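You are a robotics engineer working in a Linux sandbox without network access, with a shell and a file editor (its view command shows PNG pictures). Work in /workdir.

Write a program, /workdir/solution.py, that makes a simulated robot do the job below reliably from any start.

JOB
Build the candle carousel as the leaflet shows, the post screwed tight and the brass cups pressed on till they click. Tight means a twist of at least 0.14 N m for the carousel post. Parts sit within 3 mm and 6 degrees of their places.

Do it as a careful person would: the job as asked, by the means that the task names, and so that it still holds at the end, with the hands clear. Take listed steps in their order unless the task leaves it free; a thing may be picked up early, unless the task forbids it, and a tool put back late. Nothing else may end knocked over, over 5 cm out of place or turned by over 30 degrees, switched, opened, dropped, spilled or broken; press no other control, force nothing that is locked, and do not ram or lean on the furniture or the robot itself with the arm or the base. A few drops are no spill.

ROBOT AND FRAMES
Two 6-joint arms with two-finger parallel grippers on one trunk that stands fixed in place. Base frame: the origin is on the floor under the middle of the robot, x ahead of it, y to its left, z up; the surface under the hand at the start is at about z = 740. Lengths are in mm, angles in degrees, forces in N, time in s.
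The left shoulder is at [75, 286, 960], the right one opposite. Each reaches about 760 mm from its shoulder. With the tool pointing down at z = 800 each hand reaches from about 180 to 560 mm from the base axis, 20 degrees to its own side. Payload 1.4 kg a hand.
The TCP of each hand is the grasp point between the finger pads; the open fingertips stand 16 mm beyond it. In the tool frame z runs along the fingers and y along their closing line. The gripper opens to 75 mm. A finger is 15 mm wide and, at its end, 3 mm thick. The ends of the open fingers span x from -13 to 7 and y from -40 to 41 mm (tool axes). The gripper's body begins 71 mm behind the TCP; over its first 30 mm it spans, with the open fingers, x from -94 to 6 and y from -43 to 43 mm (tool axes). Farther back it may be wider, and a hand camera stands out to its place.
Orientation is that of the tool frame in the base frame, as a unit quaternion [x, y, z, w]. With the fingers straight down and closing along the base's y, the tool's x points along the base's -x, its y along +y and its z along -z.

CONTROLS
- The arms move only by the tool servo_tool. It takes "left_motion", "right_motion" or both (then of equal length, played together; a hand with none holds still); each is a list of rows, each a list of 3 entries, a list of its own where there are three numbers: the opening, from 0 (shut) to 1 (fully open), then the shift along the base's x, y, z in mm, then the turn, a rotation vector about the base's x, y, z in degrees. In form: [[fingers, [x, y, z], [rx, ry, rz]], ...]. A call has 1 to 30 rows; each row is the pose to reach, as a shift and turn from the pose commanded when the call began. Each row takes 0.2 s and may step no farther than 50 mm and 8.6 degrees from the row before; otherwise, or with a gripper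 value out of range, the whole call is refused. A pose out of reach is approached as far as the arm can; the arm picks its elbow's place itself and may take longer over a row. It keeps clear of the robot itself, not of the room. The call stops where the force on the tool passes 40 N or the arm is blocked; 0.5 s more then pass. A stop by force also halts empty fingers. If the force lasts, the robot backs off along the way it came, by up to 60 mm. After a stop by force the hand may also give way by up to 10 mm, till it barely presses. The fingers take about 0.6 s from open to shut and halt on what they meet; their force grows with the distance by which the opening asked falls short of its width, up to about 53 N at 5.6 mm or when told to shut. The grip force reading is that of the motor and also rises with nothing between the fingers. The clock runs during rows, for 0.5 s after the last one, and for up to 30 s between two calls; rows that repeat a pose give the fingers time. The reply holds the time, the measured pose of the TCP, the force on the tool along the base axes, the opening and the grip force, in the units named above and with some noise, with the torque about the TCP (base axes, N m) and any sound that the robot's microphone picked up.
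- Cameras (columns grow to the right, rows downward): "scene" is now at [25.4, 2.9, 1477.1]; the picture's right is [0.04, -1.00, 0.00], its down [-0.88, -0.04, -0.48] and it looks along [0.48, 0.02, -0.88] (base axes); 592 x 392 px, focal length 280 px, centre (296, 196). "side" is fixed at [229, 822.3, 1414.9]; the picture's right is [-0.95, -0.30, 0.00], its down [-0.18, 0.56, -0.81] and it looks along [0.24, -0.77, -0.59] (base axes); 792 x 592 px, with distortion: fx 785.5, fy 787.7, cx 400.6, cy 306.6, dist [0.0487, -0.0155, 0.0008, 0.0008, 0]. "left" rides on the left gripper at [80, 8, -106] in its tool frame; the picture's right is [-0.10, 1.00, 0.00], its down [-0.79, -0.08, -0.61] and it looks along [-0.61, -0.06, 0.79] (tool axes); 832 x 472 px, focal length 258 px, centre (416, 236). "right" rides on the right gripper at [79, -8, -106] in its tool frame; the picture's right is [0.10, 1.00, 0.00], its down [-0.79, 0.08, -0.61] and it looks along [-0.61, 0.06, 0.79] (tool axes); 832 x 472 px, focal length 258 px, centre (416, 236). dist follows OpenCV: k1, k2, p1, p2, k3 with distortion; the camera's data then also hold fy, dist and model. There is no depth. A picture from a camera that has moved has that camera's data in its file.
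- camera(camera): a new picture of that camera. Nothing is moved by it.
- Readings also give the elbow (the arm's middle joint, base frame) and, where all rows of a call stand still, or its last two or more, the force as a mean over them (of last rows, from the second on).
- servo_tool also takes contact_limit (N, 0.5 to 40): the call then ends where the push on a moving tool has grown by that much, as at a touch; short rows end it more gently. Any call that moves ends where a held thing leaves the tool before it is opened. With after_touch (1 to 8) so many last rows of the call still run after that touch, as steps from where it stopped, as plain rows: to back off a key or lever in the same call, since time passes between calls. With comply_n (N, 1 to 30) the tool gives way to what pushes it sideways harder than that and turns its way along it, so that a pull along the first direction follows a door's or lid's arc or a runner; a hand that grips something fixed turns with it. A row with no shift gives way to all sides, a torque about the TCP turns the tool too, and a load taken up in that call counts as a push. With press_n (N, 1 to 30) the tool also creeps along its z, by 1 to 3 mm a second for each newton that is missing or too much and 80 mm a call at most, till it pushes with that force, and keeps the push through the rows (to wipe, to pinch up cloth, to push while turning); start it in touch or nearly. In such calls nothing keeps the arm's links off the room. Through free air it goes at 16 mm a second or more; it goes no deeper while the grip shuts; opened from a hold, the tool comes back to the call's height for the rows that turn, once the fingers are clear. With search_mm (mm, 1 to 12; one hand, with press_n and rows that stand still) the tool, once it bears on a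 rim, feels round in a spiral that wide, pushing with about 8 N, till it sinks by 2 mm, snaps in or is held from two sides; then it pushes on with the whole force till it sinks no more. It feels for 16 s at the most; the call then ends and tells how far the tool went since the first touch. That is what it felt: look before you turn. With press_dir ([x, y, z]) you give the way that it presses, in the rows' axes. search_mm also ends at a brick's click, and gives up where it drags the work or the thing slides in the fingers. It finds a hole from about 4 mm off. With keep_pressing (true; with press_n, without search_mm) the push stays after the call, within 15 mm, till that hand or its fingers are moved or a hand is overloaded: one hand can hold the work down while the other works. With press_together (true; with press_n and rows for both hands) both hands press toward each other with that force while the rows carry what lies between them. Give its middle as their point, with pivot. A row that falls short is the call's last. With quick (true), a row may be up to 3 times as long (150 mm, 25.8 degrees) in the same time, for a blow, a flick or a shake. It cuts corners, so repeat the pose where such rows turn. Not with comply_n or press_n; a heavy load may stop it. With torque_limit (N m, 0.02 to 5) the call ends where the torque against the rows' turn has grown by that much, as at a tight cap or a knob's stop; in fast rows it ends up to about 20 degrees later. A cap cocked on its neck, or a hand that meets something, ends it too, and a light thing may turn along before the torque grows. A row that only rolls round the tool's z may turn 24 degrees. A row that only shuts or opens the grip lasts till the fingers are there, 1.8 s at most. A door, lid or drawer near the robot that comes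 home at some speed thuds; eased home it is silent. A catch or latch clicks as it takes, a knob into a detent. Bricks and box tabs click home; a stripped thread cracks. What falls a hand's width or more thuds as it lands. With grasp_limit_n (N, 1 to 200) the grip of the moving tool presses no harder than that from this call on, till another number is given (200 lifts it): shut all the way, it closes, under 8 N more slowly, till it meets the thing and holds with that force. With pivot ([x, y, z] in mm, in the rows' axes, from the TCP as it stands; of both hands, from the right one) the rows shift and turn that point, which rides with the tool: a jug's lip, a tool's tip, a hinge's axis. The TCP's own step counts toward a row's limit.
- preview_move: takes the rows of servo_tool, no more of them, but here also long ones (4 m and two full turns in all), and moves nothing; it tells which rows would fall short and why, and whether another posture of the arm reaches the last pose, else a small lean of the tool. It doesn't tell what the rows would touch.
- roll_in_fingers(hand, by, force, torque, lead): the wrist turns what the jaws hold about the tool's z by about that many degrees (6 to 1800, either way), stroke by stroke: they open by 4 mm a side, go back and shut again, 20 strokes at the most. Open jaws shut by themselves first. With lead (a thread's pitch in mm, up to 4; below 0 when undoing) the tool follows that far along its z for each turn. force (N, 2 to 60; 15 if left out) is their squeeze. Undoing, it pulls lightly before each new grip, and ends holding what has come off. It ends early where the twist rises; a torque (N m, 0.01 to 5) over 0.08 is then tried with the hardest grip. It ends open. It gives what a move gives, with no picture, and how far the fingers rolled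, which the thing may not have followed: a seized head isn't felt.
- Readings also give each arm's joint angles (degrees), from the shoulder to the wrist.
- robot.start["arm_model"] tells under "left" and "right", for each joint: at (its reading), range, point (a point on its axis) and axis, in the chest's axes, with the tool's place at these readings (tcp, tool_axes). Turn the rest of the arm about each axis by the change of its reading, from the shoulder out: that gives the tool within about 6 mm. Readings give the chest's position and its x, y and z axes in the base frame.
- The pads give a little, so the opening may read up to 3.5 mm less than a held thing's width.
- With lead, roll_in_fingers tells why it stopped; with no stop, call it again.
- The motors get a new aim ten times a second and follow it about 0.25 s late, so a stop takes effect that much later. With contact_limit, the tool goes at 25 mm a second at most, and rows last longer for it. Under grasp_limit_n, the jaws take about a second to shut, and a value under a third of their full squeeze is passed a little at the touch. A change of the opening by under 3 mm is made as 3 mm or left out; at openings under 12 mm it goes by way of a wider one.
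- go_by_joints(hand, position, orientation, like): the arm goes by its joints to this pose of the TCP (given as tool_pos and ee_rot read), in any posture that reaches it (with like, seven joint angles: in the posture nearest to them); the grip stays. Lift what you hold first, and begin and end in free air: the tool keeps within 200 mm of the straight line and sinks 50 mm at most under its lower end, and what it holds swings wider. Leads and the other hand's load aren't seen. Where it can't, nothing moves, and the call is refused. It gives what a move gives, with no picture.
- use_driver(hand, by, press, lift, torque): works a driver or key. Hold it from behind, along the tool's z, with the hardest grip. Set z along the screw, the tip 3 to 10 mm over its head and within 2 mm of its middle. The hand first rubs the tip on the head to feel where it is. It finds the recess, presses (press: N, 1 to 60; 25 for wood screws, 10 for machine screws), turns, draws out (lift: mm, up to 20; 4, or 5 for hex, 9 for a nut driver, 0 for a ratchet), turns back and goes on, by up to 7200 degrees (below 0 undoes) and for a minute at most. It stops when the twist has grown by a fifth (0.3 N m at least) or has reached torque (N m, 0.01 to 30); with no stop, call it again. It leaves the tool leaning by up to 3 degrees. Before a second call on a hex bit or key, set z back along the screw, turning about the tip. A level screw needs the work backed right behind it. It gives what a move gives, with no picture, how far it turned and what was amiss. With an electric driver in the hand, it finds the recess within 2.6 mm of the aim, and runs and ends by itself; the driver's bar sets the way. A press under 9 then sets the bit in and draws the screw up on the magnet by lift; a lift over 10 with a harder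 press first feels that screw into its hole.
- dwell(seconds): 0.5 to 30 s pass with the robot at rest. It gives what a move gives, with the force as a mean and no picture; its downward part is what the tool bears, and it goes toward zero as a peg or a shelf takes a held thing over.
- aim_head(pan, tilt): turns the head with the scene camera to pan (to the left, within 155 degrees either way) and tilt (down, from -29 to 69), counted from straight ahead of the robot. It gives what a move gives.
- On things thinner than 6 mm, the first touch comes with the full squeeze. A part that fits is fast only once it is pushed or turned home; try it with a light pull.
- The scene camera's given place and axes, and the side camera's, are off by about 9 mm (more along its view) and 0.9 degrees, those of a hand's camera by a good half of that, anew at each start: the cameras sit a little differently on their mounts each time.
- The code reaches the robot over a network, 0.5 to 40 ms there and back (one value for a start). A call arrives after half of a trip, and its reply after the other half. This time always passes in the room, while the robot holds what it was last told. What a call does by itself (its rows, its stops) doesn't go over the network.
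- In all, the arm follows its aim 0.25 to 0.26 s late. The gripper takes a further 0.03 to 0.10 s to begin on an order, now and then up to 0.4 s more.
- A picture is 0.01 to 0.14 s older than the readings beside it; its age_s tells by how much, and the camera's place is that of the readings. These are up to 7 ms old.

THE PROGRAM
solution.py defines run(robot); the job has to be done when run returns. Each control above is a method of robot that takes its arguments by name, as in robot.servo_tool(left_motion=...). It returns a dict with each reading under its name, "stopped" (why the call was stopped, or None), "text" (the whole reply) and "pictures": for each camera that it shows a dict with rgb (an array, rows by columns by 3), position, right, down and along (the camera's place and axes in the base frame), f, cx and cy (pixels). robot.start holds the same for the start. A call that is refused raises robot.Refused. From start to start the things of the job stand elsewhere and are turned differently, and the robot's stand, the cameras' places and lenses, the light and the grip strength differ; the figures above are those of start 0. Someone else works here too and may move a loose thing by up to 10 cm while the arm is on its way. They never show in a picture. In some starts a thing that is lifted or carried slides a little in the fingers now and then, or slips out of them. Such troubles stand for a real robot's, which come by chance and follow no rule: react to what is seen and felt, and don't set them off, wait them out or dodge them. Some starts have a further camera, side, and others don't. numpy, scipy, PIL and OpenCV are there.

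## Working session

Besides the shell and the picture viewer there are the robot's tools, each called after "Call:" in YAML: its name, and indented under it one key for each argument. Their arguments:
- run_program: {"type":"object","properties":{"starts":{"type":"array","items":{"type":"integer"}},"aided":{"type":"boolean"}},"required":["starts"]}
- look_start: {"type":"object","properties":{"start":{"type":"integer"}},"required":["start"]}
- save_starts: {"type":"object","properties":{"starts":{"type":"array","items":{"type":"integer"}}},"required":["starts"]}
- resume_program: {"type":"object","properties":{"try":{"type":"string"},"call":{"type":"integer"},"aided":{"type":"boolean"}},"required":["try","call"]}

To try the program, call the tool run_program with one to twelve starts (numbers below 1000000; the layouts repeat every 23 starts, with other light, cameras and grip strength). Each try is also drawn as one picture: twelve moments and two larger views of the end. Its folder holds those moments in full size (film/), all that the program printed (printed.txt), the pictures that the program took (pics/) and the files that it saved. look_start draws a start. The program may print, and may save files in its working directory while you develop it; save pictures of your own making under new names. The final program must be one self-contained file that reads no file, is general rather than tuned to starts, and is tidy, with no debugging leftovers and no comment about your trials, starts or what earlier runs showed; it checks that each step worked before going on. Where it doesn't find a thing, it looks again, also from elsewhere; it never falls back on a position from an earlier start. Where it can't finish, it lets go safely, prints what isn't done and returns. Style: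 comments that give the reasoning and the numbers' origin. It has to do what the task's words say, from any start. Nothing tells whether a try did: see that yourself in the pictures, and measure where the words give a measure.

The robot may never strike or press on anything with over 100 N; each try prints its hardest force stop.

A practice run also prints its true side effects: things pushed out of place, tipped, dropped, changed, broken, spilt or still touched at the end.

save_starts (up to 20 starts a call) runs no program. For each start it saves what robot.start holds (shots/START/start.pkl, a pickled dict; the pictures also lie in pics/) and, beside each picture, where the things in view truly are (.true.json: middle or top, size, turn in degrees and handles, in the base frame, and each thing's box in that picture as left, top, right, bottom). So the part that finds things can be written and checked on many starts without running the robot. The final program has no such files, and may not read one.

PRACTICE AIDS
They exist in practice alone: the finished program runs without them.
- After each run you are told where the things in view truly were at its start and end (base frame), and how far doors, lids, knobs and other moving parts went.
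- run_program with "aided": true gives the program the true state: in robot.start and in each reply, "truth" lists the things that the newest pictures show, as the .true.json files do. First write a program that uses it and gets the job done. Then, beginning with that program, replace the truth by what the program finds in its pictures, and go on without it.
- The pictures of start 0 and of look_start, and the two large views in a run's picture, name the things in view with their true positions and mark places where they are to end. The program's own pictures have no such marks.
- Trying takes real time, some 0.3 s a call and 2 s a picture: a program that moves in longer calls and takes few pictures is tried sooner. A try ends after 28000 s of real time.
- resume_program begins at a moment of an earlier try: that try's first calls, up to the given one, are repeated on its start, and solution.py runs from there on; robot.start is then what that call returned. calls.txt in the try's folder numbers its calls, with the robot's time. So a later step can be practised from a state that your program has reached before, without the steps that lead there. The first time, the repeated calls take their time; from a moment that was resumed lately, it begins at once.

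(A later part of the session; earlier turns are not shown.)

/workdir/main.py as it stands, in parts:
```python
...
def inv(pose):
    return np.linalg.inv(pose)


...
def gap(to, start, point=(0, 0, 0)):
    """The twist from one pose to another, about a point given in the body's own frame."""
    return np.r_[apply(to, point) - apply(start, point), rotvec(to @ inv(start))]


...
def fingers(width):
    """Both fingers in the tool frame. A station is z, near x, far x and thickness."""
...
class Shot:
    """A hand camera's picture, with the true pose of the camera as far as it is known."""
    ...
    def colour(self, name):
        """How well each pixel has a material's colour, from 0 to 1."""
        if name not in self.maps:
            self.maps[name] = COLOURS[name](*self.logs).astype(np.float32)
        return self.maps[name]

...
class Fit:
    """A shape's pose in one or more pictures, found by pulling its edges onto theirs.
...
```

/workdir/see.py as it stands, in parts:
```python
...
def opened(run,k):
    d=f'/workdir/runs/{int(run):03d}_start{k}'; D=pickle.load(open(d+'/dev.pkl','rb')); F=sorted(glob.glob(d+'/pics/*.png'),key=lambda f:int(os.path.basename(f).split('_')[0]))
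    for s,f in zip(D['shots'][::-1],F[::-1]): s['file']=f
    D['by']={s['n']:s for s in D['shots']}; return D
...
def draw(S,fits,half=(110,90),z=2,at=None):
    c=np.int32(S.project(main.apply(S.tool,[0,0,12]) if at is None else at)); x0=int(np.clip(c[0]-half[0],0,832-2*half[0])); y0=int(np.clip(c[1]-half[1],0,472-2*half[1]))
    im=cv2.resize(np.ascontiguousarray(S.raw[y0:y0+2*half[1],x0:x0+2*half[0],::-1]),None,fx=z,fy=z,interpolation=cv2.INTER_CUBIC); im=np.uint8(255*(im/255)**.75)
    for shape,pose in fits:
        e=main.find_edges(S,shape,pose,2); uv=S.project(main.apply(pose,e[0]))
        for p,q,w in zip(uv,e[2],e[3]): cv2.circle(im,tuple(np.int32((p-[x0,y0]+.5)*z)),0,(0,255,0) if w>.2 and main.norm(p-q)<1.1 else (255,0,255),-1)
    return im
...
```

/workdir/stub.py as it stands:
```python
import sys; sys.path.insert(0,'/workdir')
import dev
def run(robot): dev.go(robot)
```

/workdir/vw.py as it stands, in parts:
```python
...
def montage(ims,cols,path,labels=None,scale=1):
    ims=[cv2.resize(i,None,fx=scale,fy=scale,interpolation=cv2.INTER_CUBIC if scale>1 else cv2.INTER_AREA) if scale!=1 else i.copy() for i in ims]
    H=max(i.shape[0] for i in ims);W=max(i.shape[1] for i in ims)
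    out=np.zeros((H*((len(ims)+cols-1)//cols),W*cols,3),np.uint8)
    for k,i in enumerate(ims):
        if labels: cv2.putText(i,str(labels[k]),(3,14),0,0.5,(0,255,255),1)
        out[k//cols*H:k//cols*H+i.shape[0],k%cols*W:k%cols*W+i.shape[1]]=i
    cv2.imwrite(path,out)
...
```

View /workdir/start0/pics/000_side.png

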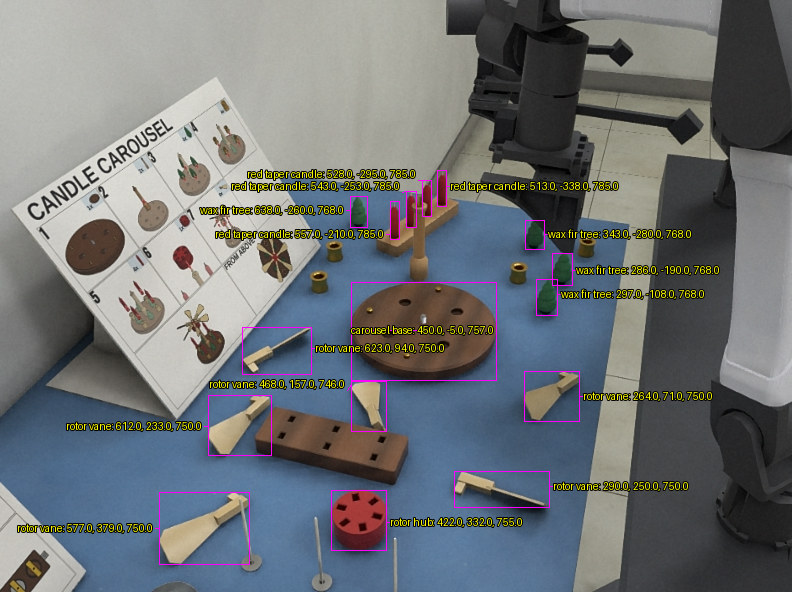

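```bash
cd /workdir; cp stub.py solution.py; cat o5.py; cat jl.py; cat lg.py; cat vw.py; cat truth.py | head -40; ls shots; ls runs/025_start4; cat runs/025_start*/trace.txt | head -100
```

```text
import pickle,numpy as np,sys,glob
for d in sys.argv[1:]:
  for f in sorted(glob.glob(f'runs/{int(d):03d}_*/out.pkl')):
    O=pickle.load(open(f,'rb')); print(f,O[0]['name'],O[0]['choice'])
    for o in O: print(o['n'],o['mode'],' '.join('%.1f,%.1f,%.1f'%tuple(p) for p in o['path']),'=> %.1f'%o['e'][2],'b%.1f'%np.hypot(*o['base'][:2]))
"development only: python jl.py RUN START from to: joint leads and motions"
from off import *
import see,sys,glob
np.set_printoptions(precision=2,suppress=True,linewidth=200,sign=' ',floatmode='fixed')
def moves(run,k):
    D=see.opened(run,k); cks=sorted(int(f.split('_')[-1][:-4]) for f in glob.glob(f'/workdir/runs/{int(run):03d}_start{k}/ck_*.pkl')); aim=None; out=[]; Q={}
    for n,name,kw,r in D['log']:
        if n-1 in cks: j=ck(run,k,n-1); aim={a.name:a.aim for a in j.arms}; Q={a.name:a.posture for a in j.arms}
        if aim and name=='servo_tool':
            h='left' if 'left_motion' in kw else 'right'; side=1 if h=='left' else -1; row=kw[h+'_motion'][-1]; old=aim[h]
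            aim[h]=twist(np.r_[row[1],row[2]],aim[h][:3,3])@aim[h]; rd=shift(r[h+'_tool_pos']); rd[:3,:3]=Rotation.from_quat(r[h+'_ee_rot']).as_matrix()
            if r['stopped'] or 'out of reach' in r['text']: aim[h]=rd
            q=inverse(side,rd)[0]; a=inverse(side,aim[h])[0]
            out.append(dict(n=n,h=h,q=q,dq=q-Q[h],da=a-inverse(side,old)[0],lead=a-q,F=np.array(r[h+'_contact_force']),rows=kw[h+'_motion'],rd=rd,aim=aim[h],stop=r['stopped'])); Q[h]=q
    return out
if __name__=='__main__':
    a,b=map(int,sys.argv[3:5])
    for m in moves(*sys.argv[1:3]):
        if a<=m['n']<=b: print(m['n'],m['h'][0],'%2d'%len(m['rows']),'da',m['da'][:5],'dq',m['dq'][:5],'lead',m['lead'][:5],'Fz %.0f'%m['F'][2])
"development only: python lg.py RUN START from to"
import sys,see,numpy as np,main
D=see.opened(*sys.argv[1:3]); a,b=map(int,sys.argv[3:5])
for n,name,k,r in D['log']:
    if a<=n<=b and name!='camera':
        h=k.get('hand') or ('left' if 'left_motion' in k else 'right'); rows=k.get(h+'_motion'); extra=[l for l in r['text'].split('\n') if not l.startswith(('left_','right_','left j','right j','clock','chest','head'))]
        print(n,h[0],name[:5] if not rows else '%dx o%.0f %s'%(len(rows),rows[-1][0]*75,np.array(rows[-1][1])),{x:v for x,v in k.items() if 'motion' not in x and x not in('press_dir','hand')} or '','t%.1f'%r['clock'],np.array(r[h+'_tool_pos']),'F',np.array(r[h+'_contact_force']),'Mz',r[h+'_moment'][2],'w',r[h+'_gripper_width'],' | '.join(extra)[:int(sys.argv[5]) if len(sys.argv)>5 else 200])
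import cv2,numpy as np,glob,pickle,json,sys
def montage(ims,cols,path,labels=None,scale=1):
    ims=[cv2.resize(i,None,fx=scale,fy=scale,interpolation=cv2.INTER_CUBIC if scale>1 else cv2.INTER_AREA) if scale!=1 else i.copy() for i in ims]
    H=max(i.shape[0] for i in ims);W=max(i.shape[1] for i in ims)
    out=np.zeros((H*((len(ims)+cols-1)//cols),W*cols,3),np.uint8)
    for k,i in enumerate(ims):
        if labels: cv2.putText(i,str(labels[k]),(3,14),0,0.5,(0,255,255),1)
        out[k//cols*H:k//cols*H+i.shape[0],k%cols*W:k%cols*W+i.shape[1]]=i
    cv2.imwrite(path,out)
def rundir(r): return sorted(glob.glob(f'/workdir/runs/{int(r):03d}_*'))[0]
def load(r):
    d=rundir(r); L=pickle.load(open(d+'/log.pkl','rb'))
    F=sorted([f for f in glob.glob(d+'/pics/*.png') if not f.split('/')[-1].startswith('000_')],key=lambda f:int(f.split('/')[-1].split('_')[0]))
    for p,f in zip(L[::-1],F[::-1]): p['file']=f; assert p['cam'] in f.split('/')[-1]
    return L
def bgr(p): return cv2.imread(p['file'])
def camof(p): return np.array(p['position'],float),np.array([p['right'],p['down'],p['along']],float).T
def proj(p,X,cam=None):
    c,C=cam or camof(p); x=(np.atleast_2d(X)-c)@C
    return x[:,:2]/x[:,2:]*p['f']+[p['cx']-.5,p['cy']-.5]
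def rect(p,im,cen,half,res,cam=None):
    g=np.arange(-half,half,res); X,Y=np.meshgrid(g,g)
    P=np.stack([cen[0]-Y,cen[1]-X,cen[2]+0*X],-1).reshape(-1,3)
    uv=proj(p,P,cam).reshape(len(g),len(g),2).astype(np.float32)
    return cv2.remap(im,uv[...,0],uv[...,1],cv2.INTER_CUBIC)
import json,glob
def truth(i):
    seen={}
    for f in glob.glob(f'/workdir/shots/{i}/pics/*.true.json'):
        d=json.load(open(f))
        for k,v in d.items():
            if isinstance(v,list):
                for t in v:
                    seen[(t['name'],tuple(t.get('centre',t.get('top',[]))))]=t
    return sorted(seen.values(),key=lambda t:t['name'])
0
1
10
11
12
13
14
15
16
17
18
19
2
20
21
22
3
4
5
6
7
8
9
calls.txt
ck_176.pkl
ck_202.pkl
ck_280.pkl
ck_386.pkl
ck_394.pkl
ck_50.pkl
ck_500.pkl
ck_508.pkl
ck_536.pkl
ck_642.pkl
ck_673.pkl
ck_704.pkl
ck_82.pkl
dev.pkl
film
film.png
pics
printed.txt
solution.py
trace.txt
50 stock [448.5  -4.1] po1 tr4 cu4 ca4 hu1 va6 [('cup', 180), ('hub', 180)]
50 post r 5 =2.1 1s -0.0,2.5,44.4 -3.1,-0.6,16.1 2.5,1.1,6.3 -0.3,-0.3,4.4 -0.2,-0.2,-1.0 P3 chk [-0.2 -0.2  0.2] 0.95
73 screw [ 0.1 -0.1  1.3]
139 tree l 4 =2.6 2s -1.8,-3.3,37.2 -2.6,-0.7,13.2 3.6,1.5,8.3 -0.5,-0.1,4.0 -0.8,0.2,4.0 0.2,0.0,7.7 -1.0,-0.7,4.2 -2.1,2.7,9.4 0.4,-1.2,9.1 -1.6,-0.6,4.2 -0.7,-2.2,16.8 3.0,3.6,10.5 -0.9,-0.3,3.6 -0.9,-0.2,3.8 -1.1,-0.4,4.0 3.6,0.2,11.1 -1.7,-0.6,4.1 -1.1,-0.1,5.9 -1.2,-0.1,4.5 0.3,-2.0,15.9 2.1,3.1,11.3 -1.7,-0.4,5.3 -1.2,-0.2,5.4 -1.2,0.1,5.4 1.1,-1.1,12.4 -2.1,0.3,5.5 -1.2,-0.1,5.4 -1.1,-0.1,5.3 TROUBLE a tree does not go into its seat
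247 stock [447.7  -4.5] po0 tr4 cu4 ca4 hu1 va6 [('hub', 180)]
247 tree l 4 >4.6 2s
255 tree r 3 =2.6 2s 0.8,2.4,37.7 -0.8,0.4,14.5 0.5,2.9,7.5 -1.4,-2.8,8.0 1.4,0.3,6.8 0.9,-0.7,1.6 1.0,-0.8,1.9 P3 chk [-0.8 -0.2 -0. ] 0.94
283 tree r 7 =2.6 1s 1.1,-3.0,44.3 1.0,0.5,15.9 0.9,5.4,7.3 -1.5,-2.1,1.7 -1.3,-1.5,0.5 P3 chk [-0.  -0.3 -0. ] 0.94
308 tree r 4 =2.6 1s 1.3,2.9,41.7 -1.1,0.6,14.0 -0.2,0.2,7.5 -3.7,0.4,9.2 1.2,1.8,9.4 -3.8,-1.5,9.7 -0.4,0.3,8.4 -1.1,0.4,8.1 -1.1,-0.1,3.4 1.0,1.5,10.5 0.9,1.6,15.2 -1.1,0.0,4.1 -1.2,-0.1,4.0 2.5,0.8,11.3 -2.1,-0.3,4.6 -0.8,0.0,10.2 -1.4,-0.1,4.8 1.8,0.7,11.9 -1.9,0.3,5.1 1.8,2.5,14.6 -1.7,-0.4,5.5 -1.3,0.2,5.6 -1.4,0.1,5.7 -1.5,0.0,5.9 1.3,1.3,12.9 -1.6,-0.1,6.1 -1.7,-0.2,6.2 -1.5,0.1,5.9 TROUBLE a tree does not go into its seat
412 stock [448.2  -4.2] po0 tr2 cu4 ca4 hu1 va6 [('cup', 180), ('hub', 180)]
412 tree r 4 >4.8 1s
420 tree r 4 =2.6 0s 1.7,-0.9,37.6 0.4,-0.5,17.5 -2.3,5.0,8.5 -1.4,-0.2,2.3 -1.4,-0.2,2.4 P3 chk [ 0.1 -0.3  0. ] 0.90
445 tree l 8 =2.9 0s 2.0,0.5,42.6 -0.2,1.3,16.5 0.6,0.2,5.6 -0.1,2.1,4.6 0.7,1.1,6.1 0.7,0.8,5.7 -0.5,2.9,4.8 0.4,1.7,6.2 -0.0,2.0,4.4 -1.2,-1.1,7.4 -0.1,1.7,9.0 2.9,-2.0,7.4 -0.7,6.1,7.5 -1.4,5.9,7.5 -2.4,6.0,7.6 -1.8,5.8,7.5 -1.5,6.0,7.5 -1.4,7.0,7.5 -2.4,5.4,7.4 0.8,0.6,15.8 1.2,-0.4,6.0 2.7,1.5,7.3 -1.8,6.5,7.6 -0.7,5.5,7.6 -1.6,6.5,7.6 -0.9,6.6,7.6 -2.7,4.5,7.7 -2.2,8.3,7.6 TROUBLE a tree does not go into its seat
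551 stock [447.4  -3. ] po0 tr1 cu4 ca4 hu1 va6 []
551 tree l 8 >5.1 1s
559 tree l 3 =2.7 0s 0.1,-1.3,41.1 1.0,-0.8,17.9 -0.6,2.2,9.2 -0.1,-1.3,7.7 0.1,-0.6,2.4 0.0,-0.7,2.5 -0.0,-0.7,2.6 P5! -1.8,-1.4,12.3 3.8,3.9,10.3 0.3,-1.8,9.3 -1.1,-0.7,3.6 -0.2,-1.1,7.1 -0.6,-0.7,3.9 -0.5,-0.6,6.5 -0.2,-0.9,9.0 -0.2,-0.7,4.1 -2.8,-1.3,11.5 5.0,0.8,11.9 -0.7,-0.3,4.6 -1.0,-0.8,5.9 -0.1,-1.0,4.5 0.7,1.3,11.6 -0.7,-1.1,4.4 -0.1,-0.9,5.3 -0.5,-0.4,5.5 TROUBLE a tree does not go into its seat
657 stock [446.9  -3.5] po0 tr1 cu4 ca4 hu1 va6 [('hub', 180)]
657 tree l 3 >5.0 1s
665 tree l 7 =2.9 0s -0.3,-0.8,41.5 -0.3,0.7,16.2 1.9,2.4,6.0 1.5,4.9,5.3 -0.9,1.1,7.5 1.7,5.0,6.6 0.8,6.8,5.6 -1.0,3.6,7.7 1.1,0.9,10.2 2.3,6.6,6.4 -2.5,-1.8,10.7 4.5,2.7,6.8 1.8,4.9,4.7 2.1,4.7,6.6 0.2,6.2,6.8 1.9,8.4,5.6 -0.1,3.3,7.1 1.3,6.5,6.6 1.1,7.2,6.2 1.5,-1.2,16.4 1.2,1.8,6.6 1.8,7.6,5.4 0.3,3.2,6.7 2.1,7.9,5.5 0.6,3.7,6.7 1.2,10.1,6.0 0.4,5.1,6.8 2.7,8.9,5.7 TROUBLE a tree does not go into its seat
770 stock [448.   -4.6] po0 tr1 cu4 ca4 hu1 va6 []
770 tree l 7 =7.1 1s 3.3,-3.2,41.1 0.8,1.3,15.6 4.6,-2.4,7.5 -5.0,6.5,1.3 -4.4,5.9,0.6 P3 chk [0.  0.4 0.2] 0.68
786 cup r 4 =2.2 2s 2.0,1.8,40.2 -0.0,0.5,16.1 -1.0,2.3,6.3 -1.0,-0.9,1.7 P5[ 3  1 18] chk [0.8 0.3 0.7] 0.88
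813 cup r 4 =2.3 2s 2.4,1.5,42.3 2.5,1.1,16.5 -3.8,3.5,7.3 0.1,-2.1,2.1 P4[ 0  0 14] chk [ 0.8 -1.3 -0. ] 0.85
838 cup r 6 =2.6 0s TROUBLE a cup is not where it was
50 stock [ 451.1 -103.9] po1 tr4 cu4 ca4 hu1 va6 []
50 post r 4 =2.1 1s -2.0,3.0,39.2 -2.2,0.4,18.3 -0.0,-0.6,3.9 -0.3,-0.1,-0.4 P3 chk [ 0.  -0.   0.1] 0.96
72 screw [ 0.9 -0.1  0.4]
145 tree r 3 =2.4 2s 1.3,-1.6,41.4 -0.2,-1.3,13.5 -0.7,4.2,8.3 -0.8,-0.2,1.8 -1.0,-0.2,1.9 P3 chk [ 0.  -0.6 -0.3] 0.90
168 tree r 4 =2.5 1s 3.2,-0.2,45.4 -0.6,-1.6,14.7 -0.5,3.5,7.0 -3.6,-0.3,6.8 -0.3,-0.1,0.0 -0.2,-0.0,0.2 P3 chk [ 0.4 -0.   0.1] 0.92
193 tree r 3 =2.5 1s -2.3,2.9,41.5 -1.0,1.4,17.0 -0.3,-1.0,1.2 -0.3,-1.0,1.5 P3 chk [-0.2 -0.3  0. ] 0.93
214 tree r 7 =2.6 0s -1.5,-2.7,41.0 -0.3,-1.3,13.4 7.0,6.9,7.1 -3.7,-3.4,6.9 -5.1,-1.9,6.9 -4.5,-2.7,7.0 -3.0,-1.7,7.0 -6.4,-2.0,6.9 -4.0,-2.9,6.9 -3.5,-0.9,7.0 -0.9,-0.5,13.8 1.2,0.3,5.5 0.1,0.2,0.2 0.2,0.0,0.3 P3 chk [ 0.2 -0.4  0.5] 0.85
261 cup r 4 =2.2 2s 2.6,2.8,41.8 -1.2,-0.3,16.3 0.5,1.8,6.8 -2.9,-1.5,7.0 -0.4,-0.4,2.4 P5[ 0  0 21] chk [ 1.  -0.1  1. ] 0.89
288 cup r 4 =2.2 1s -2.5,0.0,39.9 -0.6,0.3,15.1 -1.3,-0.7,2.3 P5[ 0  0 19] chk [0.8 0.6 0.4] 0.91
311 cup r 4 =2.3 1s 1.2,-2.0,40.4 -1.3,-0.2,15.4 -1.1,3.1,6.3 0.3,-1.8,1.9 P5[ 0  1 18] chk [ 0.9 -1.7  0.5] 0.94
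337 cup r 6 =2.6 0s 1.6,-2.4,40.8 -2.9,0.6,13.5 1.4,-0.5,5.3 1.5,1.3,6.2 -2.0,0.7,5.4 1.3,-1.2,4.6 0.1,3.5,6.2 -0.2,-1.1,2.9 P8[-2  1 28] chk [0.  0.5 0.5] 0.75
375 candle r 4 =2.1 2s -6.7,-1.5,37.2 -11.0,-5.4,12.9 3.8,4.8,25.6 -4.9,-1.2,22.0 -6.5,-2.3,30.1 -5.1,-1.3,37.4 -8.6,-2.5,37.9 -7.5,-2.2,47.7 -8.4,-2.8,54.0 -9.9,-3.3,57.6 -2.0,1.7,26.7 1.3,1.1,4.6 1.8,1.3,-3.6 P3 chk [-1.5 -0.6  0.2] 0.93
420 candle r 5 =2.1 1s -1.5,-0.4,48.2 0.1,-0.2,23.9 -0.1,3.0,10.3 3.4,1.1,7.9 4.4,1.8,-3.1 P3 chk [-1.5 -0.5 -0. ] 0.89
446 candle r 5 =2.1 1s -0.2,0.8,50.0 0.7,0.5,24.4 0.7,1.9,7.7 1.3,1.8,-4.1 P3 chk [-1.4  0.5 -0.3] 0.90
468 candle r 4 =2.2 0s 0.3,0.5,51.8 -0.7,-0.1,25.1 1.2,0.5,6.9 1.5,0.2,-2.5 P3 chk [-0.9 -0.  -0.1] 0.90
490 hub r 5 =2.2 0s 4.2,4.2,46.1 -2.5,-0.2,21.5 2.3,0.9,7.8 2.8,1.2,-3.4 P3 chk [-0.6  0.1 -0.4] 0.99
50 stock [475.3  54.1] po1 tr4 cu4 ca4 hu1 va6 []
50 post r 6 =2.4 1s 0.1,0.7,43.2 -0.2,-0.6,18.4 -2.0,2.5,3.7 -2.0,2.6,4.0 -2.1,2.5,4.1 P5! -3.4,1.2,17.6 1.5,0.3,2.7 1.5,1.3,-3.5 P3 chk [-0.3 -0.2  0.2] 0.95
82 screw [-1.  -0.2  3.9]
176 tree l 3 =2.5 2s -0.4,4.7,34.1 1.9,1.2,16.6 0.1,-0.5,6.2 0.6,0.3,1.5 0.6,0.3,1.7 P3 chk [-0.  -0.   0.1] 0.86
202 tree r 7 =2.7 1s -1.0,1.4,44.9 0.2,0.3,16.4 -3.7,4.2,7.1 -6.7,0.3,5.3 -1.1,-0.6,7.0 -4.8,-0.5,6.6 -5.4,0.4,6.4 -4.7,1.3,6.6 -6.5,-1.3,6.8 -3.4,2.1,6.7 0.4,-3.2,7.9 0.4,5.4,6.8 -8.8,0.0,7.2 -7.7,0.5,6.6 -8.0,0.2,6.8 -7.2,0.9,5.6 -4.9,-1.0,6.3 -4.8,-0.6,5.1 -4.2,3.3,6.1 0.6,0.4,16.4 -0.0,0.7,6.5 -3.5,0.4,3.9 3.7,1.2,6.7 -2.3,0.3,4.5 -0.4,0.1,4.3 1.1,-1.0,5.7 -0.9,-0.4,2.1 -0.6,-0.1,0.4 P3 chk [-0.2 -0.1 -0.1] 0.95
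280 tree r 8 =2.9 0s 4.8,-3.8,44.2 2.2,0.5,16.1 2.2,5.1,7.3 -1.3,-6.3,7.4 -2.3,-6.4,7.4 -2.9,-7.4,7.3 0.7,-8.7,7.3 -2.5,-6.9,7.3 -0.7,-7.0,7.3 -1.7,-6.7,7.2 2.4,-1.3,16.7 3.7,4.5,7.2 -2.0,-4.5,7.3 -2.2,-7.2,7.3 -1.1,-6.1,7.4 -1.2,-6.2,7.3 -1.2,-8.1,7.3 -0.4,-7.2,7.4 -0.7,-4.9,7.4 1.6,-1.1,16.4 5.0,4.5,7.3 -3.1,-4.4,7.4 -1.0,-5.9,7.3 -2.2,-6.1,7.4 -1.0,-5.5,7.3 -0.6,-7.4,7.3 -0.8,-6.2,7.3 -0.9,-4.8,7.3 TROUBLE a tree does not go into its seat
386 stock [473.7  51. ] po0 tr2 cu4 ca4 hu1 va6 []
386 tree r 8 >4.9 1s
394 tree l 4 =2.6 0s 1.2,0.5,39.5 0.3,1.4,14.2 3.4,3.3,9.0 -0.7,-1.0,7.6 -4.0,0.2,9.3 -0.6,-0.8,7.9 -0.9,-0.8,7.9 -4.2,0.7,9.8 -0.4,-1.0,8.5 -0.5,-0.6,3.2 -0.6,-1.9,13.8 2.1,4.4,10.9 -0.6,-0.9,8.8 -0.7,-0.4,3.9 -0.9,-0.6,4.0 -0.2,-0.4,9.7 -0.7,-0.4,4.4 -0.8,-0.1,4.4 -0.4,-0.2,9.9 0.0,-1.1,13.3 2.0,3.9,12.1 0.3,2.2,12.3 -1.5,-1.3,10.4 -1.5,-1.7,10.8 -1.2,-0.6,5.5 -1.1,-0.6,5.5 -1.1,-0.6,5.6 -1.0,-0.3,5.6 TROUBLE a tree does not go into its seat
500 stock [474.  51.] po0 tr2 cu4 ca4 hu1 va6 []
500 tree l 4 >4.8 1s
508 tree l 3 =2.7 1s 1.6,5.0,41.5 0.9,2.7,15.0 2.4,0.0,9.0 -0.4,-1.5,7.2 -0.3,-1.0,2.1 -0.2,-1.1,2.3 P3 chk [-0.8  0.2  0.3] 0.84
536 tree r 7 =3.3 0s 6.3,-2.1,46.9 3.2,0.1,17.1 -1.4,4.9,11.5 1.5,-5.0,6.1 1.4,-7.0,5.8 -0.4,0.1,3.4 0.6,1.5,9.5 -2.4,-0.6,7.2 2.2,-5.9,7.4 0.4,-4.9,7.5 3.0,-2.2,15.5 0.2,3.6,12.5 0.7,-4.5,5.0 1.8,-2.9,9.1 2.3,-8.6,9.0 1.7,-8.4,10.9 2.7,-6.3,13.0 1.3,-4.1,14.6 0.6,-4.1,15.0 -1.0,3.2,14.2 1.9,-0.2,6.9 2.0,-6.8,5.2 0.9,-2.8,6.3 1.9,-6.9,5.2 0.6,-2.3,6.4 2.4,-7.8,5.4 -0.1,-3.5,6.6 2.5,-8.5,5.4 TROUBLE a tree does not go into its seat
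642 stock [474.   51.3] po0 tr1 cu4 ca4 hu1 va6 []
642 TROUBLE no hand can bring a tree to its seat
673 stock [473.9  50.5] po0 tr1 cu4 ca4 hu1 va6 []
673 TROUBLE no hand can bring a tree to its seat
704 stock [473.7  51.4] po0 tr1 cu4 ca4 hu1 va6 [('cup', 180)]
704 TROUBLE no hand can bring a tree to its seat
50 stock [461.    2.6] po1 tr4 cu4 ca4 hu1 va6 []
50 post r 7 =2.6 1s 1.1,-1.3,41.7 -2.1,-0.8,18.5 -1.8,4.0,6.2 -1.9,4.0,5.9 -1.9,4.0,5.9 P5! -5.9,-1.3,11.9 1.1,1.2,7.1 1.2,0.9,6.3 1.0,1.3,6.1 2.4,2.4,6.2 2.5,2.4,6.2 P5! -3.0,-1.4,12.5 -1.8,-0.2,5.2 -1.0,-0.8,-1.1 P3 chk [-0.4 -0.5  0.6] 0.96
100 screw [ 20.5  -1.1 -19.8]
189 tree l 7 =2.6 2s -3.3,-3.1,42.9 -3.5,-1.4,15.3 9.2,-1.3,7.5 -4.1,0.4,7.1 -4.0,3.1,7.1 -3.9,2.7,7.2 -3.4,2.5,7.2 -4.8,3.1,7.2 -2.3,3.0,7.2 -4.1,3.1,7.1 -1.0,-1.1,14.4 2.9,-2.1,7.2 -0.8,0.2,6.0 -3.7,2.2,7.2 -3.8,1.5,7.2 -3.6,3.5,7.2 -4.5,2.1,7.1 -3.1,3.7,7.2 -4.2,3.0,7.1 -1.3,0.5,12.0 1.9,-2.6,7.1 -1.8,0.5,6.7 -3.7,2.1,7.0 -4.6,2.6,7.0 -3.3,3.4,7.0 -4.5,3.6,7.0 -3.6,2.7,7.0 -3.8,3.0,7.0 TROUBLE a tree does not go into its seat
295 stock [482.2   0.5] po0 tr4 cu4 ca4 hu1 va6 []
295 tree l 7 >4.9 2s
303 tree l 7 =2.6 2s -2.1,-3.4,42.9 -1.9,-1.6,15.9 -1.4,3.8,8.3 -5.4,4.6,8.3 -2.6,3.9,8.4 -2.3,3.4,8.4 -3.0,3.4,8.6 -6.3,-1.0,8.6 -1.8,3.3,8.5 -6.5,2.4,8.5 -3.6,0.3,11.9 6.5,-3.6,7.2 -6.3,3.1,5.5 -4.8,4.5,2.2 -4.9,4.1,0.4 P3 chk [-0.2 -0.4  0.2] 0.82
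351 tree l 3 =2.6 1s 0.3,-5.2,41.8 -3.8,-2.2,13.3 5.5,1.3,7.4 0.3,-0.4,4.7 0.2,0.4,3.6 0.1,-0.4,6.3 0.9,0.8,6.0 0.5,0.8,4.9 0.3,0.4,5.2 0.3,0.6,5.9 -0.4,-2.7,16.2 0.5,0.2,3.0 0.3,0.4,3.0 0.3,0.3,3.2 0.5,-0.1,4.5 -1.3,-1.4,10.4 0.5,0.2,3.7 0.5,0.5,3.9 0.7,-0.0,3.9 -1.7,-2.8,14.1 -2.2,-0.5,11.6 4.7,1.8,11.3 1.0,0.0,4.3 0.7,0.2,4.0 0.4,0.1,4.1 0.7,-0.3,9.7 0.5,0.4,4.5 0.7,0.3,4.5 TROUBLE a tree does not go into its seat
456 stock [483.4   0.1] po0 tr3 cu4 ca4 hu1 va6 []
456 tree l 3 >4.8 1s
464 tree l 4 =2.7 1s 0.8,-1.6,37.9 -3.9,-4.5,15.2 3.8,1.8,9.5 0.5,0.4,2.7 0.5,0.5,3.0 0.5,0.5,3.1 P5! 0.3,-0.0,14.1 0.5,0.3,3.7 0.3,0.4,3.9 0.6,0.2,4.1 0.6,0.3,4.2 0.7,0.3,4.4 0.4,0.6,4.4 0.4,0.0,10.1 -1.3,-1.3,11.8 -0.4,-1.3,12.5 1.0,0.4,5.3 0.7,0.7,5.4 0.7,0.7,5.5 0.6,0.5,7.4 1.0,0.4,5.6 1.0,0.5,5.6 0.6,0.9,5.7 0.9,0.5,5.7 TROUBLE a tree does not go into its seat
561 stock [482.1  -0.1] po0 tr3 cu4 ca4 hu1 va6 []
561 tree l 4 >4.7 2s
569 tree r 7 =2.6 1s 0.3,1.7,44.0 -1.7,0.4,15.8 1.1,1.2,5.7 -0.2,0.0,-0.2 0.4,0.4,-0.3 P3 chk [ 0.1 -0.5  0.1] 0.90
594 tree r 8 =2.9 0s 3.3,-2.0,43.0 0.4,0.2,17.9 3.7,5.8,7.0 -2.5,-5.5,7.3 -4.8,-6.6,7.2 -4.6,-7.2,7.3 -4.3,-6.0,7.3 -4.9,-6.0,7.3 -4.2,-7.3,7.3 -4.3,-6.3,7.3 1.0,-2.3,14.9 5.0,4.5,7.0 -4.1,-4.1,7.2 -4.3,-5.3,7.2 -3.6,-5.4,7.3 -3.2,-5.8,7.2 -3.8,-4.9,7.3 -3.7,-5.8,7.2 -3.7,-5.2,7.3 1.3,-1.6,14.2 5.9,3.6,7.0 -6.2,-4.1,7.2 -4.1,-4.4,7.2 -2.4,-6.7,7.1 -4.3,-5.0,7.2 -4.2,-5.2,7.2 -3.2,-6.1,7.2 -3.2,-4.7,7.2 TROUBLE a tree does not go into its seat
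700 stock [481.8   0.3] po0 tr2 cu4 ca4 hu1 va6 []
700 tree r 8 >5.3 1s
708 tree l 8 =2.9 1s 1.1,0.6,43.0 -1.8,-3.5,15.6 0.0,0.9,0.2 0.2,0.3,0.0 P3 chk [ 0.1 -0.5  0.5] 0.94
732 tree r 8 =2.9 0s 0.9,-2.0,43.0 0.0,-0.2,17.2 4.9,5.9,8.0 -3.6,-5.4,7.2 -3.9,-5.7,7.3 -4.3,-7.3,7.2 -4.0,-5.2,7.4 -4.2,-6.4,7.5 -4.5,-6.8,7.3 -4.4,-6.3,7.4 1.1,-3.0,14.4 7.9,4.5,8.1 -14.4,-12.9,8.4 -2.2,-6.7,8.9 -3.2,-9.5,8.5 -1.8,-8.4,8.7 0.6,-6.5,9.3 -0.2,-7.4,11.0 -2.8,-9.0,12.7 TROUBLE the base is not where it was
818 stock [489.8   6.8] po0 tr1 cu4 ca4 hu1 va6 []
818 tree r 8 =9.8 2s 2.4,-0.0,41.1 1.2,-1.0,16.2 -2.5,4.0,5.7 2.3,-7.9,4.2 -2.4,8.5,5.7 1.8,-4.4,0.5 1.9,-4.2,-0.6 P3 chk [-0.6  1.2  0.5] 0.82
838 cup r 4 =2.2 2s 0.8,1.7,44.1 -0.6,0.8,16.0 -2.5,2.6,6.9 0.0,-1.6,2.2 P6[-1 -1 21] chk [ 0.4 -1.3  0.8] 0.88
864 cup r 4 =2.2 1s 3.3,-1.6,43.0 -0.2,-1.8,16.2 -1.8,4.6,6.8 -1.5,-0.7,2.4 P4[-2 -1 14] chk [0.5 0.7 0. ] 0.88
888 cup r 6 =3.4 0s 0.6,-1.4,39.8 -3.8,-0.8,10.5 1.3,3.4,5.4 -0.3,0.4,5.0 0.8,1.2,5.1 1.5,1.3,5.1 0.2,0.8,4.4 1.3,3.2,5.0 -0.4,1.4,4.3 2.6,2.8,4.9 -3.4,-1.4,8.2 1.8,1.5,5.7 0.3,0.6,6.9 -2.2,-2.8,5.9 -0.1,-1.0,5.8 1.4,0.2,6.8 -1.4,-1.8,6.1 -1.0,-1.2,6.0 0.6,1.1,6.6 -0.1,-3.7,13.6 -0.4,6.2,4.5 1.0,1.1,-0.1 P5![0 0 0] TROUBLE a cup does not go into its seat
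50 stock [470.7 -97. ] po1 tr4 cu4 ca4 hu1 va6 []
50 post r 5 =2.1 1s -1.6,1.3,41.0 -1.1,0.5,20.9 -0.5,-0.2,-0.4 -0.5,-0.2,-0.3 P3 chk [-0.1 -0.1  0.1] 0.95
71 screw [-0.1  0.1  0.8]
146 tree r 3 =2.5 2s -0.3,1.5,43.0 -1.2,0.4,16.7 0.3,0.2,0.5 0.3,0.1,0.6 P3 chk [ 1.   0.4 -0.2] 0.89
167 tree r 4 =2.5 1s -0.9,1.3,40.7 0.0,0.4,18.6 -0.1,0.2,1.2 -0.2,0.1,1.5 P3 chk [ 0.4  0.3 -0.1] 0.91
188 tree r 7 =2.6 1s -1.4,-2.9,43.0 -0.9,-1.0,15.6 0.8,1.6,6.2 -0.2,-0.5,-0.1 0.5,-0.4,-0.1 P3 chk [ 0.1 -0.2  0.1] 0.89
213 tree r 4 =2.6 0s 1.7,-1.9,41.4 0.4,-1.3,15.9 -2.5,4.6,8.0 -0.4,-0.5,1.2 -0.5,-0.5,1.7 P3 chk [ 0.3 -0.5  0.1] 0.94
237 cup r 4 =2.2 2s 0.9,-0.4,40.0 -2.0,-0.0,14.8 0.7,2.6,6.7 -1.5,-0.8,2.0 P6[ 0  0 22] chk [0.8 0.6 0.6] 0.90
263 cup r 4 =2.2 1s 3.8,-0.7,41.1 -0.9,-1.4,15.5 -1.3,6.2,6.4 -3.0,-3.3,6.3 2.0,1.5,6.2 -1.0,-0.6,4.3 2.3,1.3,6.3 -1.8,-0.7,1.8 P6[ 0  0 23] chk [ 1.3 -0.4  0.7] 0.93
297 cup r 6 =2.6 0s TROUBLE a cup slipped out of the right hand
339 stock [471.7 -97.2] po0 tr0 cu2 ca4 hu1 va6 []
339 cup r 7 =2.8 0s -2.0,-2.5,40.8 -1.8,-1.6,14.9 4.6,4.8,5.2 -2.4,-1.7,-0.1 P5[ 0  1 17] chk [-1.2  0.8 -2. ] 0.68
366 cup r 7 =3.2 0s 1.1,-4.4,39.1 -2.6,0.0,13.9 2.2,3.2,5.7 -0.2,-0.5,3.7 P4[ 0  0 13] chk [-0.   0.4  0.4] 0.69
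391 candle r 5 =2.1 2s -2.2,1.0,47.4 -0.3,-0.2,23.3 1.8,0.4,6.9 2.1,0.5,-3.1 P3 chk [-0.6 -0.  -0.2] 0.92
414 candle r 5 =2.1 1s 0.6,1.4,48.2 0.1,1.2,24.6 0.6,0.6,6.0 0.9,0.6,-1.9 P3 chk [-0.8  0.5 -0.3] 0.90
438 candle r 5 =2.1 1s 3.1,2.9,49.1 -0.6,0.4,24.5 -0.1,2.0,8.8 0.8,2.4,8.7 1.3,2.7,8.5 P5! -3.7,0.1,21.7 2.3,1.2,7.1 3.9,1.9,-6.0 P3 chk [-1.7 -0.3  0.1] 0.95
473 candle r 5 =2.1 0s 0.9,1.7,47.1 0.4,1.9,26.8 1.4,0.6,8.2 2.0,0.9,8.1 2.5,1.1,7.9 P5! -2.9,-3.6,17.6 0.0,4.8,9.4 1.7,5.5,7.2 2.0,5.7,7.2 P5! -5.6,0.6,17.1 3.3,1.9,10.9 1.8,0.3,9.5 4.8,2.7,-6.2 P3 chk [-1.8 -0.8 -0.1] 0.92
```

```bash
cd /workdir; python o5.py 32 31 | cut -c1-220; python - <<'E'
import see,main,numpy as np,glob
print(open('runs/025_start1/printed.txt').read()[-600:]); print(sorted(glob.glob('runs/025_start1/pics/*'))[:12])
E
```

```text
runs/032_start2/out.pkl cup 4
322 1.0 0.0,0.1,5.5 0.1,-0.4,5.3 -1.1,-0.5,3.6 => 3.6 b0.4
330 3.0 -0.2,-1.0,4.1 -0.4,-0.2,2.3 => 2.6 b0.2
338 tap -0.6,-0.6,3.8 -0.7,0.3,2.4 => 2.5 b0.8
348 1.0 0.6,-0.3,5.4 -0.9,-0.3,4.5 -0.9,-0.3,2.6 => 2.5 b0.4
358 3.0 0.9,0.5,6.3 -0.4,-0.5,3.8 -0.8,-0.2,2.4 => 2.4 b0.4
366 tap -0.3,-0.0,4.4 0.2,-0.9,3.4 => 3.0 b0.6
374 1.0 0.2,-1.4,4.1 -0.6,0.1,2.3 => 2.3 b0.6
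384 3.0 -1.3,0.7,5.8 0.5,-0.4,4.8 -0.7,-0.3,2.6 => 2.5 b0.3
395 tap -2.3,-1.7,7.2 -0.9,-0.6,5.2 -0.2,0.1,4.1 -0.0,-0.8,2.1 => 2.4 b0.4
403 1.0 1.4,-0.0,5.4 -0.5,-0.1,2.6 => 2.4 b0.6
411 3.0 0.6,-1.9,4.5 0.1,-0.4,2.7 => 2.4 b0.4
422 tap -2.4,-2.2,7.2 0.1,-0.4,5.5 -0.4,-0.2,3.6 0.5,-0.6,2.9 => 3.1 b0.7
432 1.0 -0.8,1.4,5.1 0.1,0.1,5.3 -0.8,-0.3,2.6 => 2.6 b0.5
442 3.0 1.1,-2.2,5.6 -0.3,0.5,4.4 -0.4,-0.5,2.4 => 2.4 b0.3
449 tap -1.1,0.8,3.1 => 3.1 b1.0
runs/031_start4/out.pkl tree 1
230 1.0 0.3,2.3,10.1 1.7,0.8,10.4 0.4,1.7,10.4 -0.1,-2.8,8.7 1.3,-0.5,8.7 0.0,-1.5,8.2 1.3,-1.7,8.1 1.2,-1.4,8.2 => 8.3 b2.5
247 3.0 -0.6,1.1,9.0 0.4,0.6,9.5 0.2,1.5,10.4 1.2,-0.2,9.7 0.1,1.9,9.7 0.3,1.5,10.4 1.5,-1.2,9.2 0.0,1.4,10.0 => 10.3 b0.4
264 tap -0.8,-0.7,8.6 0.1,0.3,9.3 -1.0,-0.0,10.0 0.7,-1.1,9.2 0.1,-0.0,9.1 -0.4,0.6,10.1 1.4,-0.9,9.8 -0.4,-0.4,9.7 => 10.2 b0.6
281 1.0 0.4,-0.7,9.5 0.6,-0.6,10.0 -0.5,0.7,10.1 0.6,-1.3,9.5 0.3,0.2,9.5 -0.2,0.8,10.2 0.9,-0.6,9.4 0.2,0.0,9.7 => 10.0 b2.3
298 3.0 0.6,-0.9,8.4 0.6,-0.9,8.7 0.2,-0.8,8.8 0.8,-1.7,8.8 0.5,-1.4,8.9 0.1,-0.8,8.8 0.8,-2.3,8.4 0.6,-1.9,8.5 => 8.6 b1.6
315 tap 0.1,0.3,10.3 -0.6,-0.5,9.1 -0.6,1.7,10.4 -0.9,1.1,10.8 -0.0,0.3,10.7 -1.0,1.6,10.4 0.9,0.8,10.9 -0.6,0.5,10.2 => 10.6 b1.3
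332 1.0 0.4,-1.7,9.5 -0.5,-0.4,9.8 -0.3,0.5,10.0 0.9,-1.6,9.7 0.1,-0.3,9.5 -0.3,0.5,10.0 0.5,-1.0,9.2 0.2,-0.1,9.4 => 10.0 b0.2
349 3.0 -1.0,-0.4,9.5 -0.2,-0.6,9.5 -0.5,0.7,10.1 0.4,-0.8,10.1 0.3,-0.4,9.9 -0.5,0.6,10.1 0.1,-0.7,9.3 -0.3,0.1,9.3 => 10.1 b2.2
366 tap -0.5,-0.7,8.7 -0.5,-0.9,8.3 -0.1,0.0,9.6 -0.1,-1.2,9.3 0.6,-0.4,9.2 -1.0,0.7,10.1 -0.1,0.3,9.9 -0.4,0.5,10.0 => 10.4 b0.6
383 1.0 2.5,0.4,9.9 2.3,0.6,10.5 0.7,1.7,10.4 0.5,-1.8,9.6 0.1,0.6,9.8 -0.6,1.0,10.1 0.5,-1.0,9.6 -0.1,0.4,9.6 => 10.1 b1.5
400 3.0 0.0,-1.2,8.6 -0.2,-0.0,8.2 0.2,-0.9,8.8 0.4,-1.3,7.9 0.3,-1.2,7.7 0.1,-1.0,8.5 0.9,-1.9,7.3 0.9,-1.6,7.8 => 8.6 b2.2
417 tap -0.5,-0.5,8.9 -0.5,-0.3,9.0 -1.7,1.3,10.7 -1.8,0.5,10.5 0.4,0.7,10.2 -1.0,1.7,10.2 0.0,0.2,9.9 -0.1,0.2,10.2 => 10.1 b1.6
434 1.0 -0.3,1.3,9.9 1.1,-0.4,10.1 -0.6,1.5,10.5 0.9,-0.9,9.9 0.1,1.1,10.3 -0.4,1.7,10.3 1.0,-0.8,9.4 -0.4,1.3,9.7 => 10.4 b1.6
451 3.0 1.3,-1.8,9.3 0.4,-0.6,9.4 -0.0,-0.1,9.5 0.3,-0.9,9.0 0.6,-0.6,9.0 -0.0,-0.1,9.3 1.1,-1.4,8.6 0.8,-0.9,8.8 => 9.3 b0.5
468 tap -0.1,0.9,9.4 -0.1,0.9,9.6 -1.0,1.9,10.4 -0.4,0.6,10.0 0.2,0.6,10.5 -1.0,1.6,10.3 0.0,-0.4,9.9 -0.1,0.0,9.8 => 10.2 b0.9
Traceback (most recent call last):
  File "/workdir/dev.py", line 70, in go
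    if not resumed: job.first_look()
                    ~~~~~~~~~~~~~~^^
  File "/workdir/main.py", line 1425, in first_look
    find_mount(arm, own)
    ~~~~~~~~~~^^^^^^^^^^
  File "/workdir/main.py", line 770, in find_mount
    raise Trouble(f"the {arm.name} camera does not show the fingers")
main.Trouble: the left camera does not show the fingers


['runs/025_start1/pics/000_left.json', 'runs/025_start1/pics/000_left.png', 'runs/025_start1/pics/000_right.json', 'runs/025_start1/pics/000_right.png', 'runs/025_start1/pics/000_scene.json', 'runs/025_start1/pics/000_scene.png', 'runs/025_start1/pics/000_side.json', 'runs/025_start1/pics/000_side.png', 'runs/025_start1/pics/004_left.json', 'runs/025_start1/pics/004_left.png', 'runs/025_start1/pics/006_left.json', 'runs/025_start1/pics/006_left.png']
```

```bash
cd /workdir; cat > fm.py <<'E'
import see,main,numpy as np,glob,cv2,vw,json
from main import *
F=sorted(glob.glob('runs/025_start1/pics/*_left.png'))[1:]
D=see.opened(25,1); print(len(F),[s['width'] for s in D['shots']])
ims=[]
for f,s in list(zip(F,D['shots']))[:4]:
    mount=inv(s['tool'])@s['eye']
    S=Shot(dict(rgb=np.ascontiguousarray(cv2.imread(f)[...,::-1]),f=s['f'],cx=s['centre'][0]+.5,cy=s['centre'][1]+.5),mount); S.tool=np.eye(4)
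    S.hidden[int(S.centre[1]+.21*S.f):]=1
    fit=Fit([S],fingers(s['width']),np.eye(4),[4,4,5,.35,.35,.35],(14,10,7,5,4,3,2)); print(fit.share,gap(fit.pose,np.eye(4)))
    ims.append(see.draw(S,[(fingers(s['width']),fit.pose)],(200,100),1.5))
    if len(ims)==1: ims.append(cv2.resize(cv2.cvtColor(np.uint8(255*S.colour('dark')),8),ims[0].shape[1::-1]))
vw.montage(ims[:4],2,'v/a.png')
E
python fm.py
```

```text
7 [75.0, 75.0, 75.0, 75.0, 75.0, 75.0, 75.0]
0.2682926829268293 [-5.8 -4.1 25.2 -0.1  0.1  0. ]
0.9698795180722891 [ 1.5 -8.  -8.  -0.   0.1  0. ]
0.9096385542168675 [ 1.5 -8.  -8.1  0.1  0.1  0.1]
1.0 [ 1.6 -8.  -8.2 -0.   0.   0. ]
```

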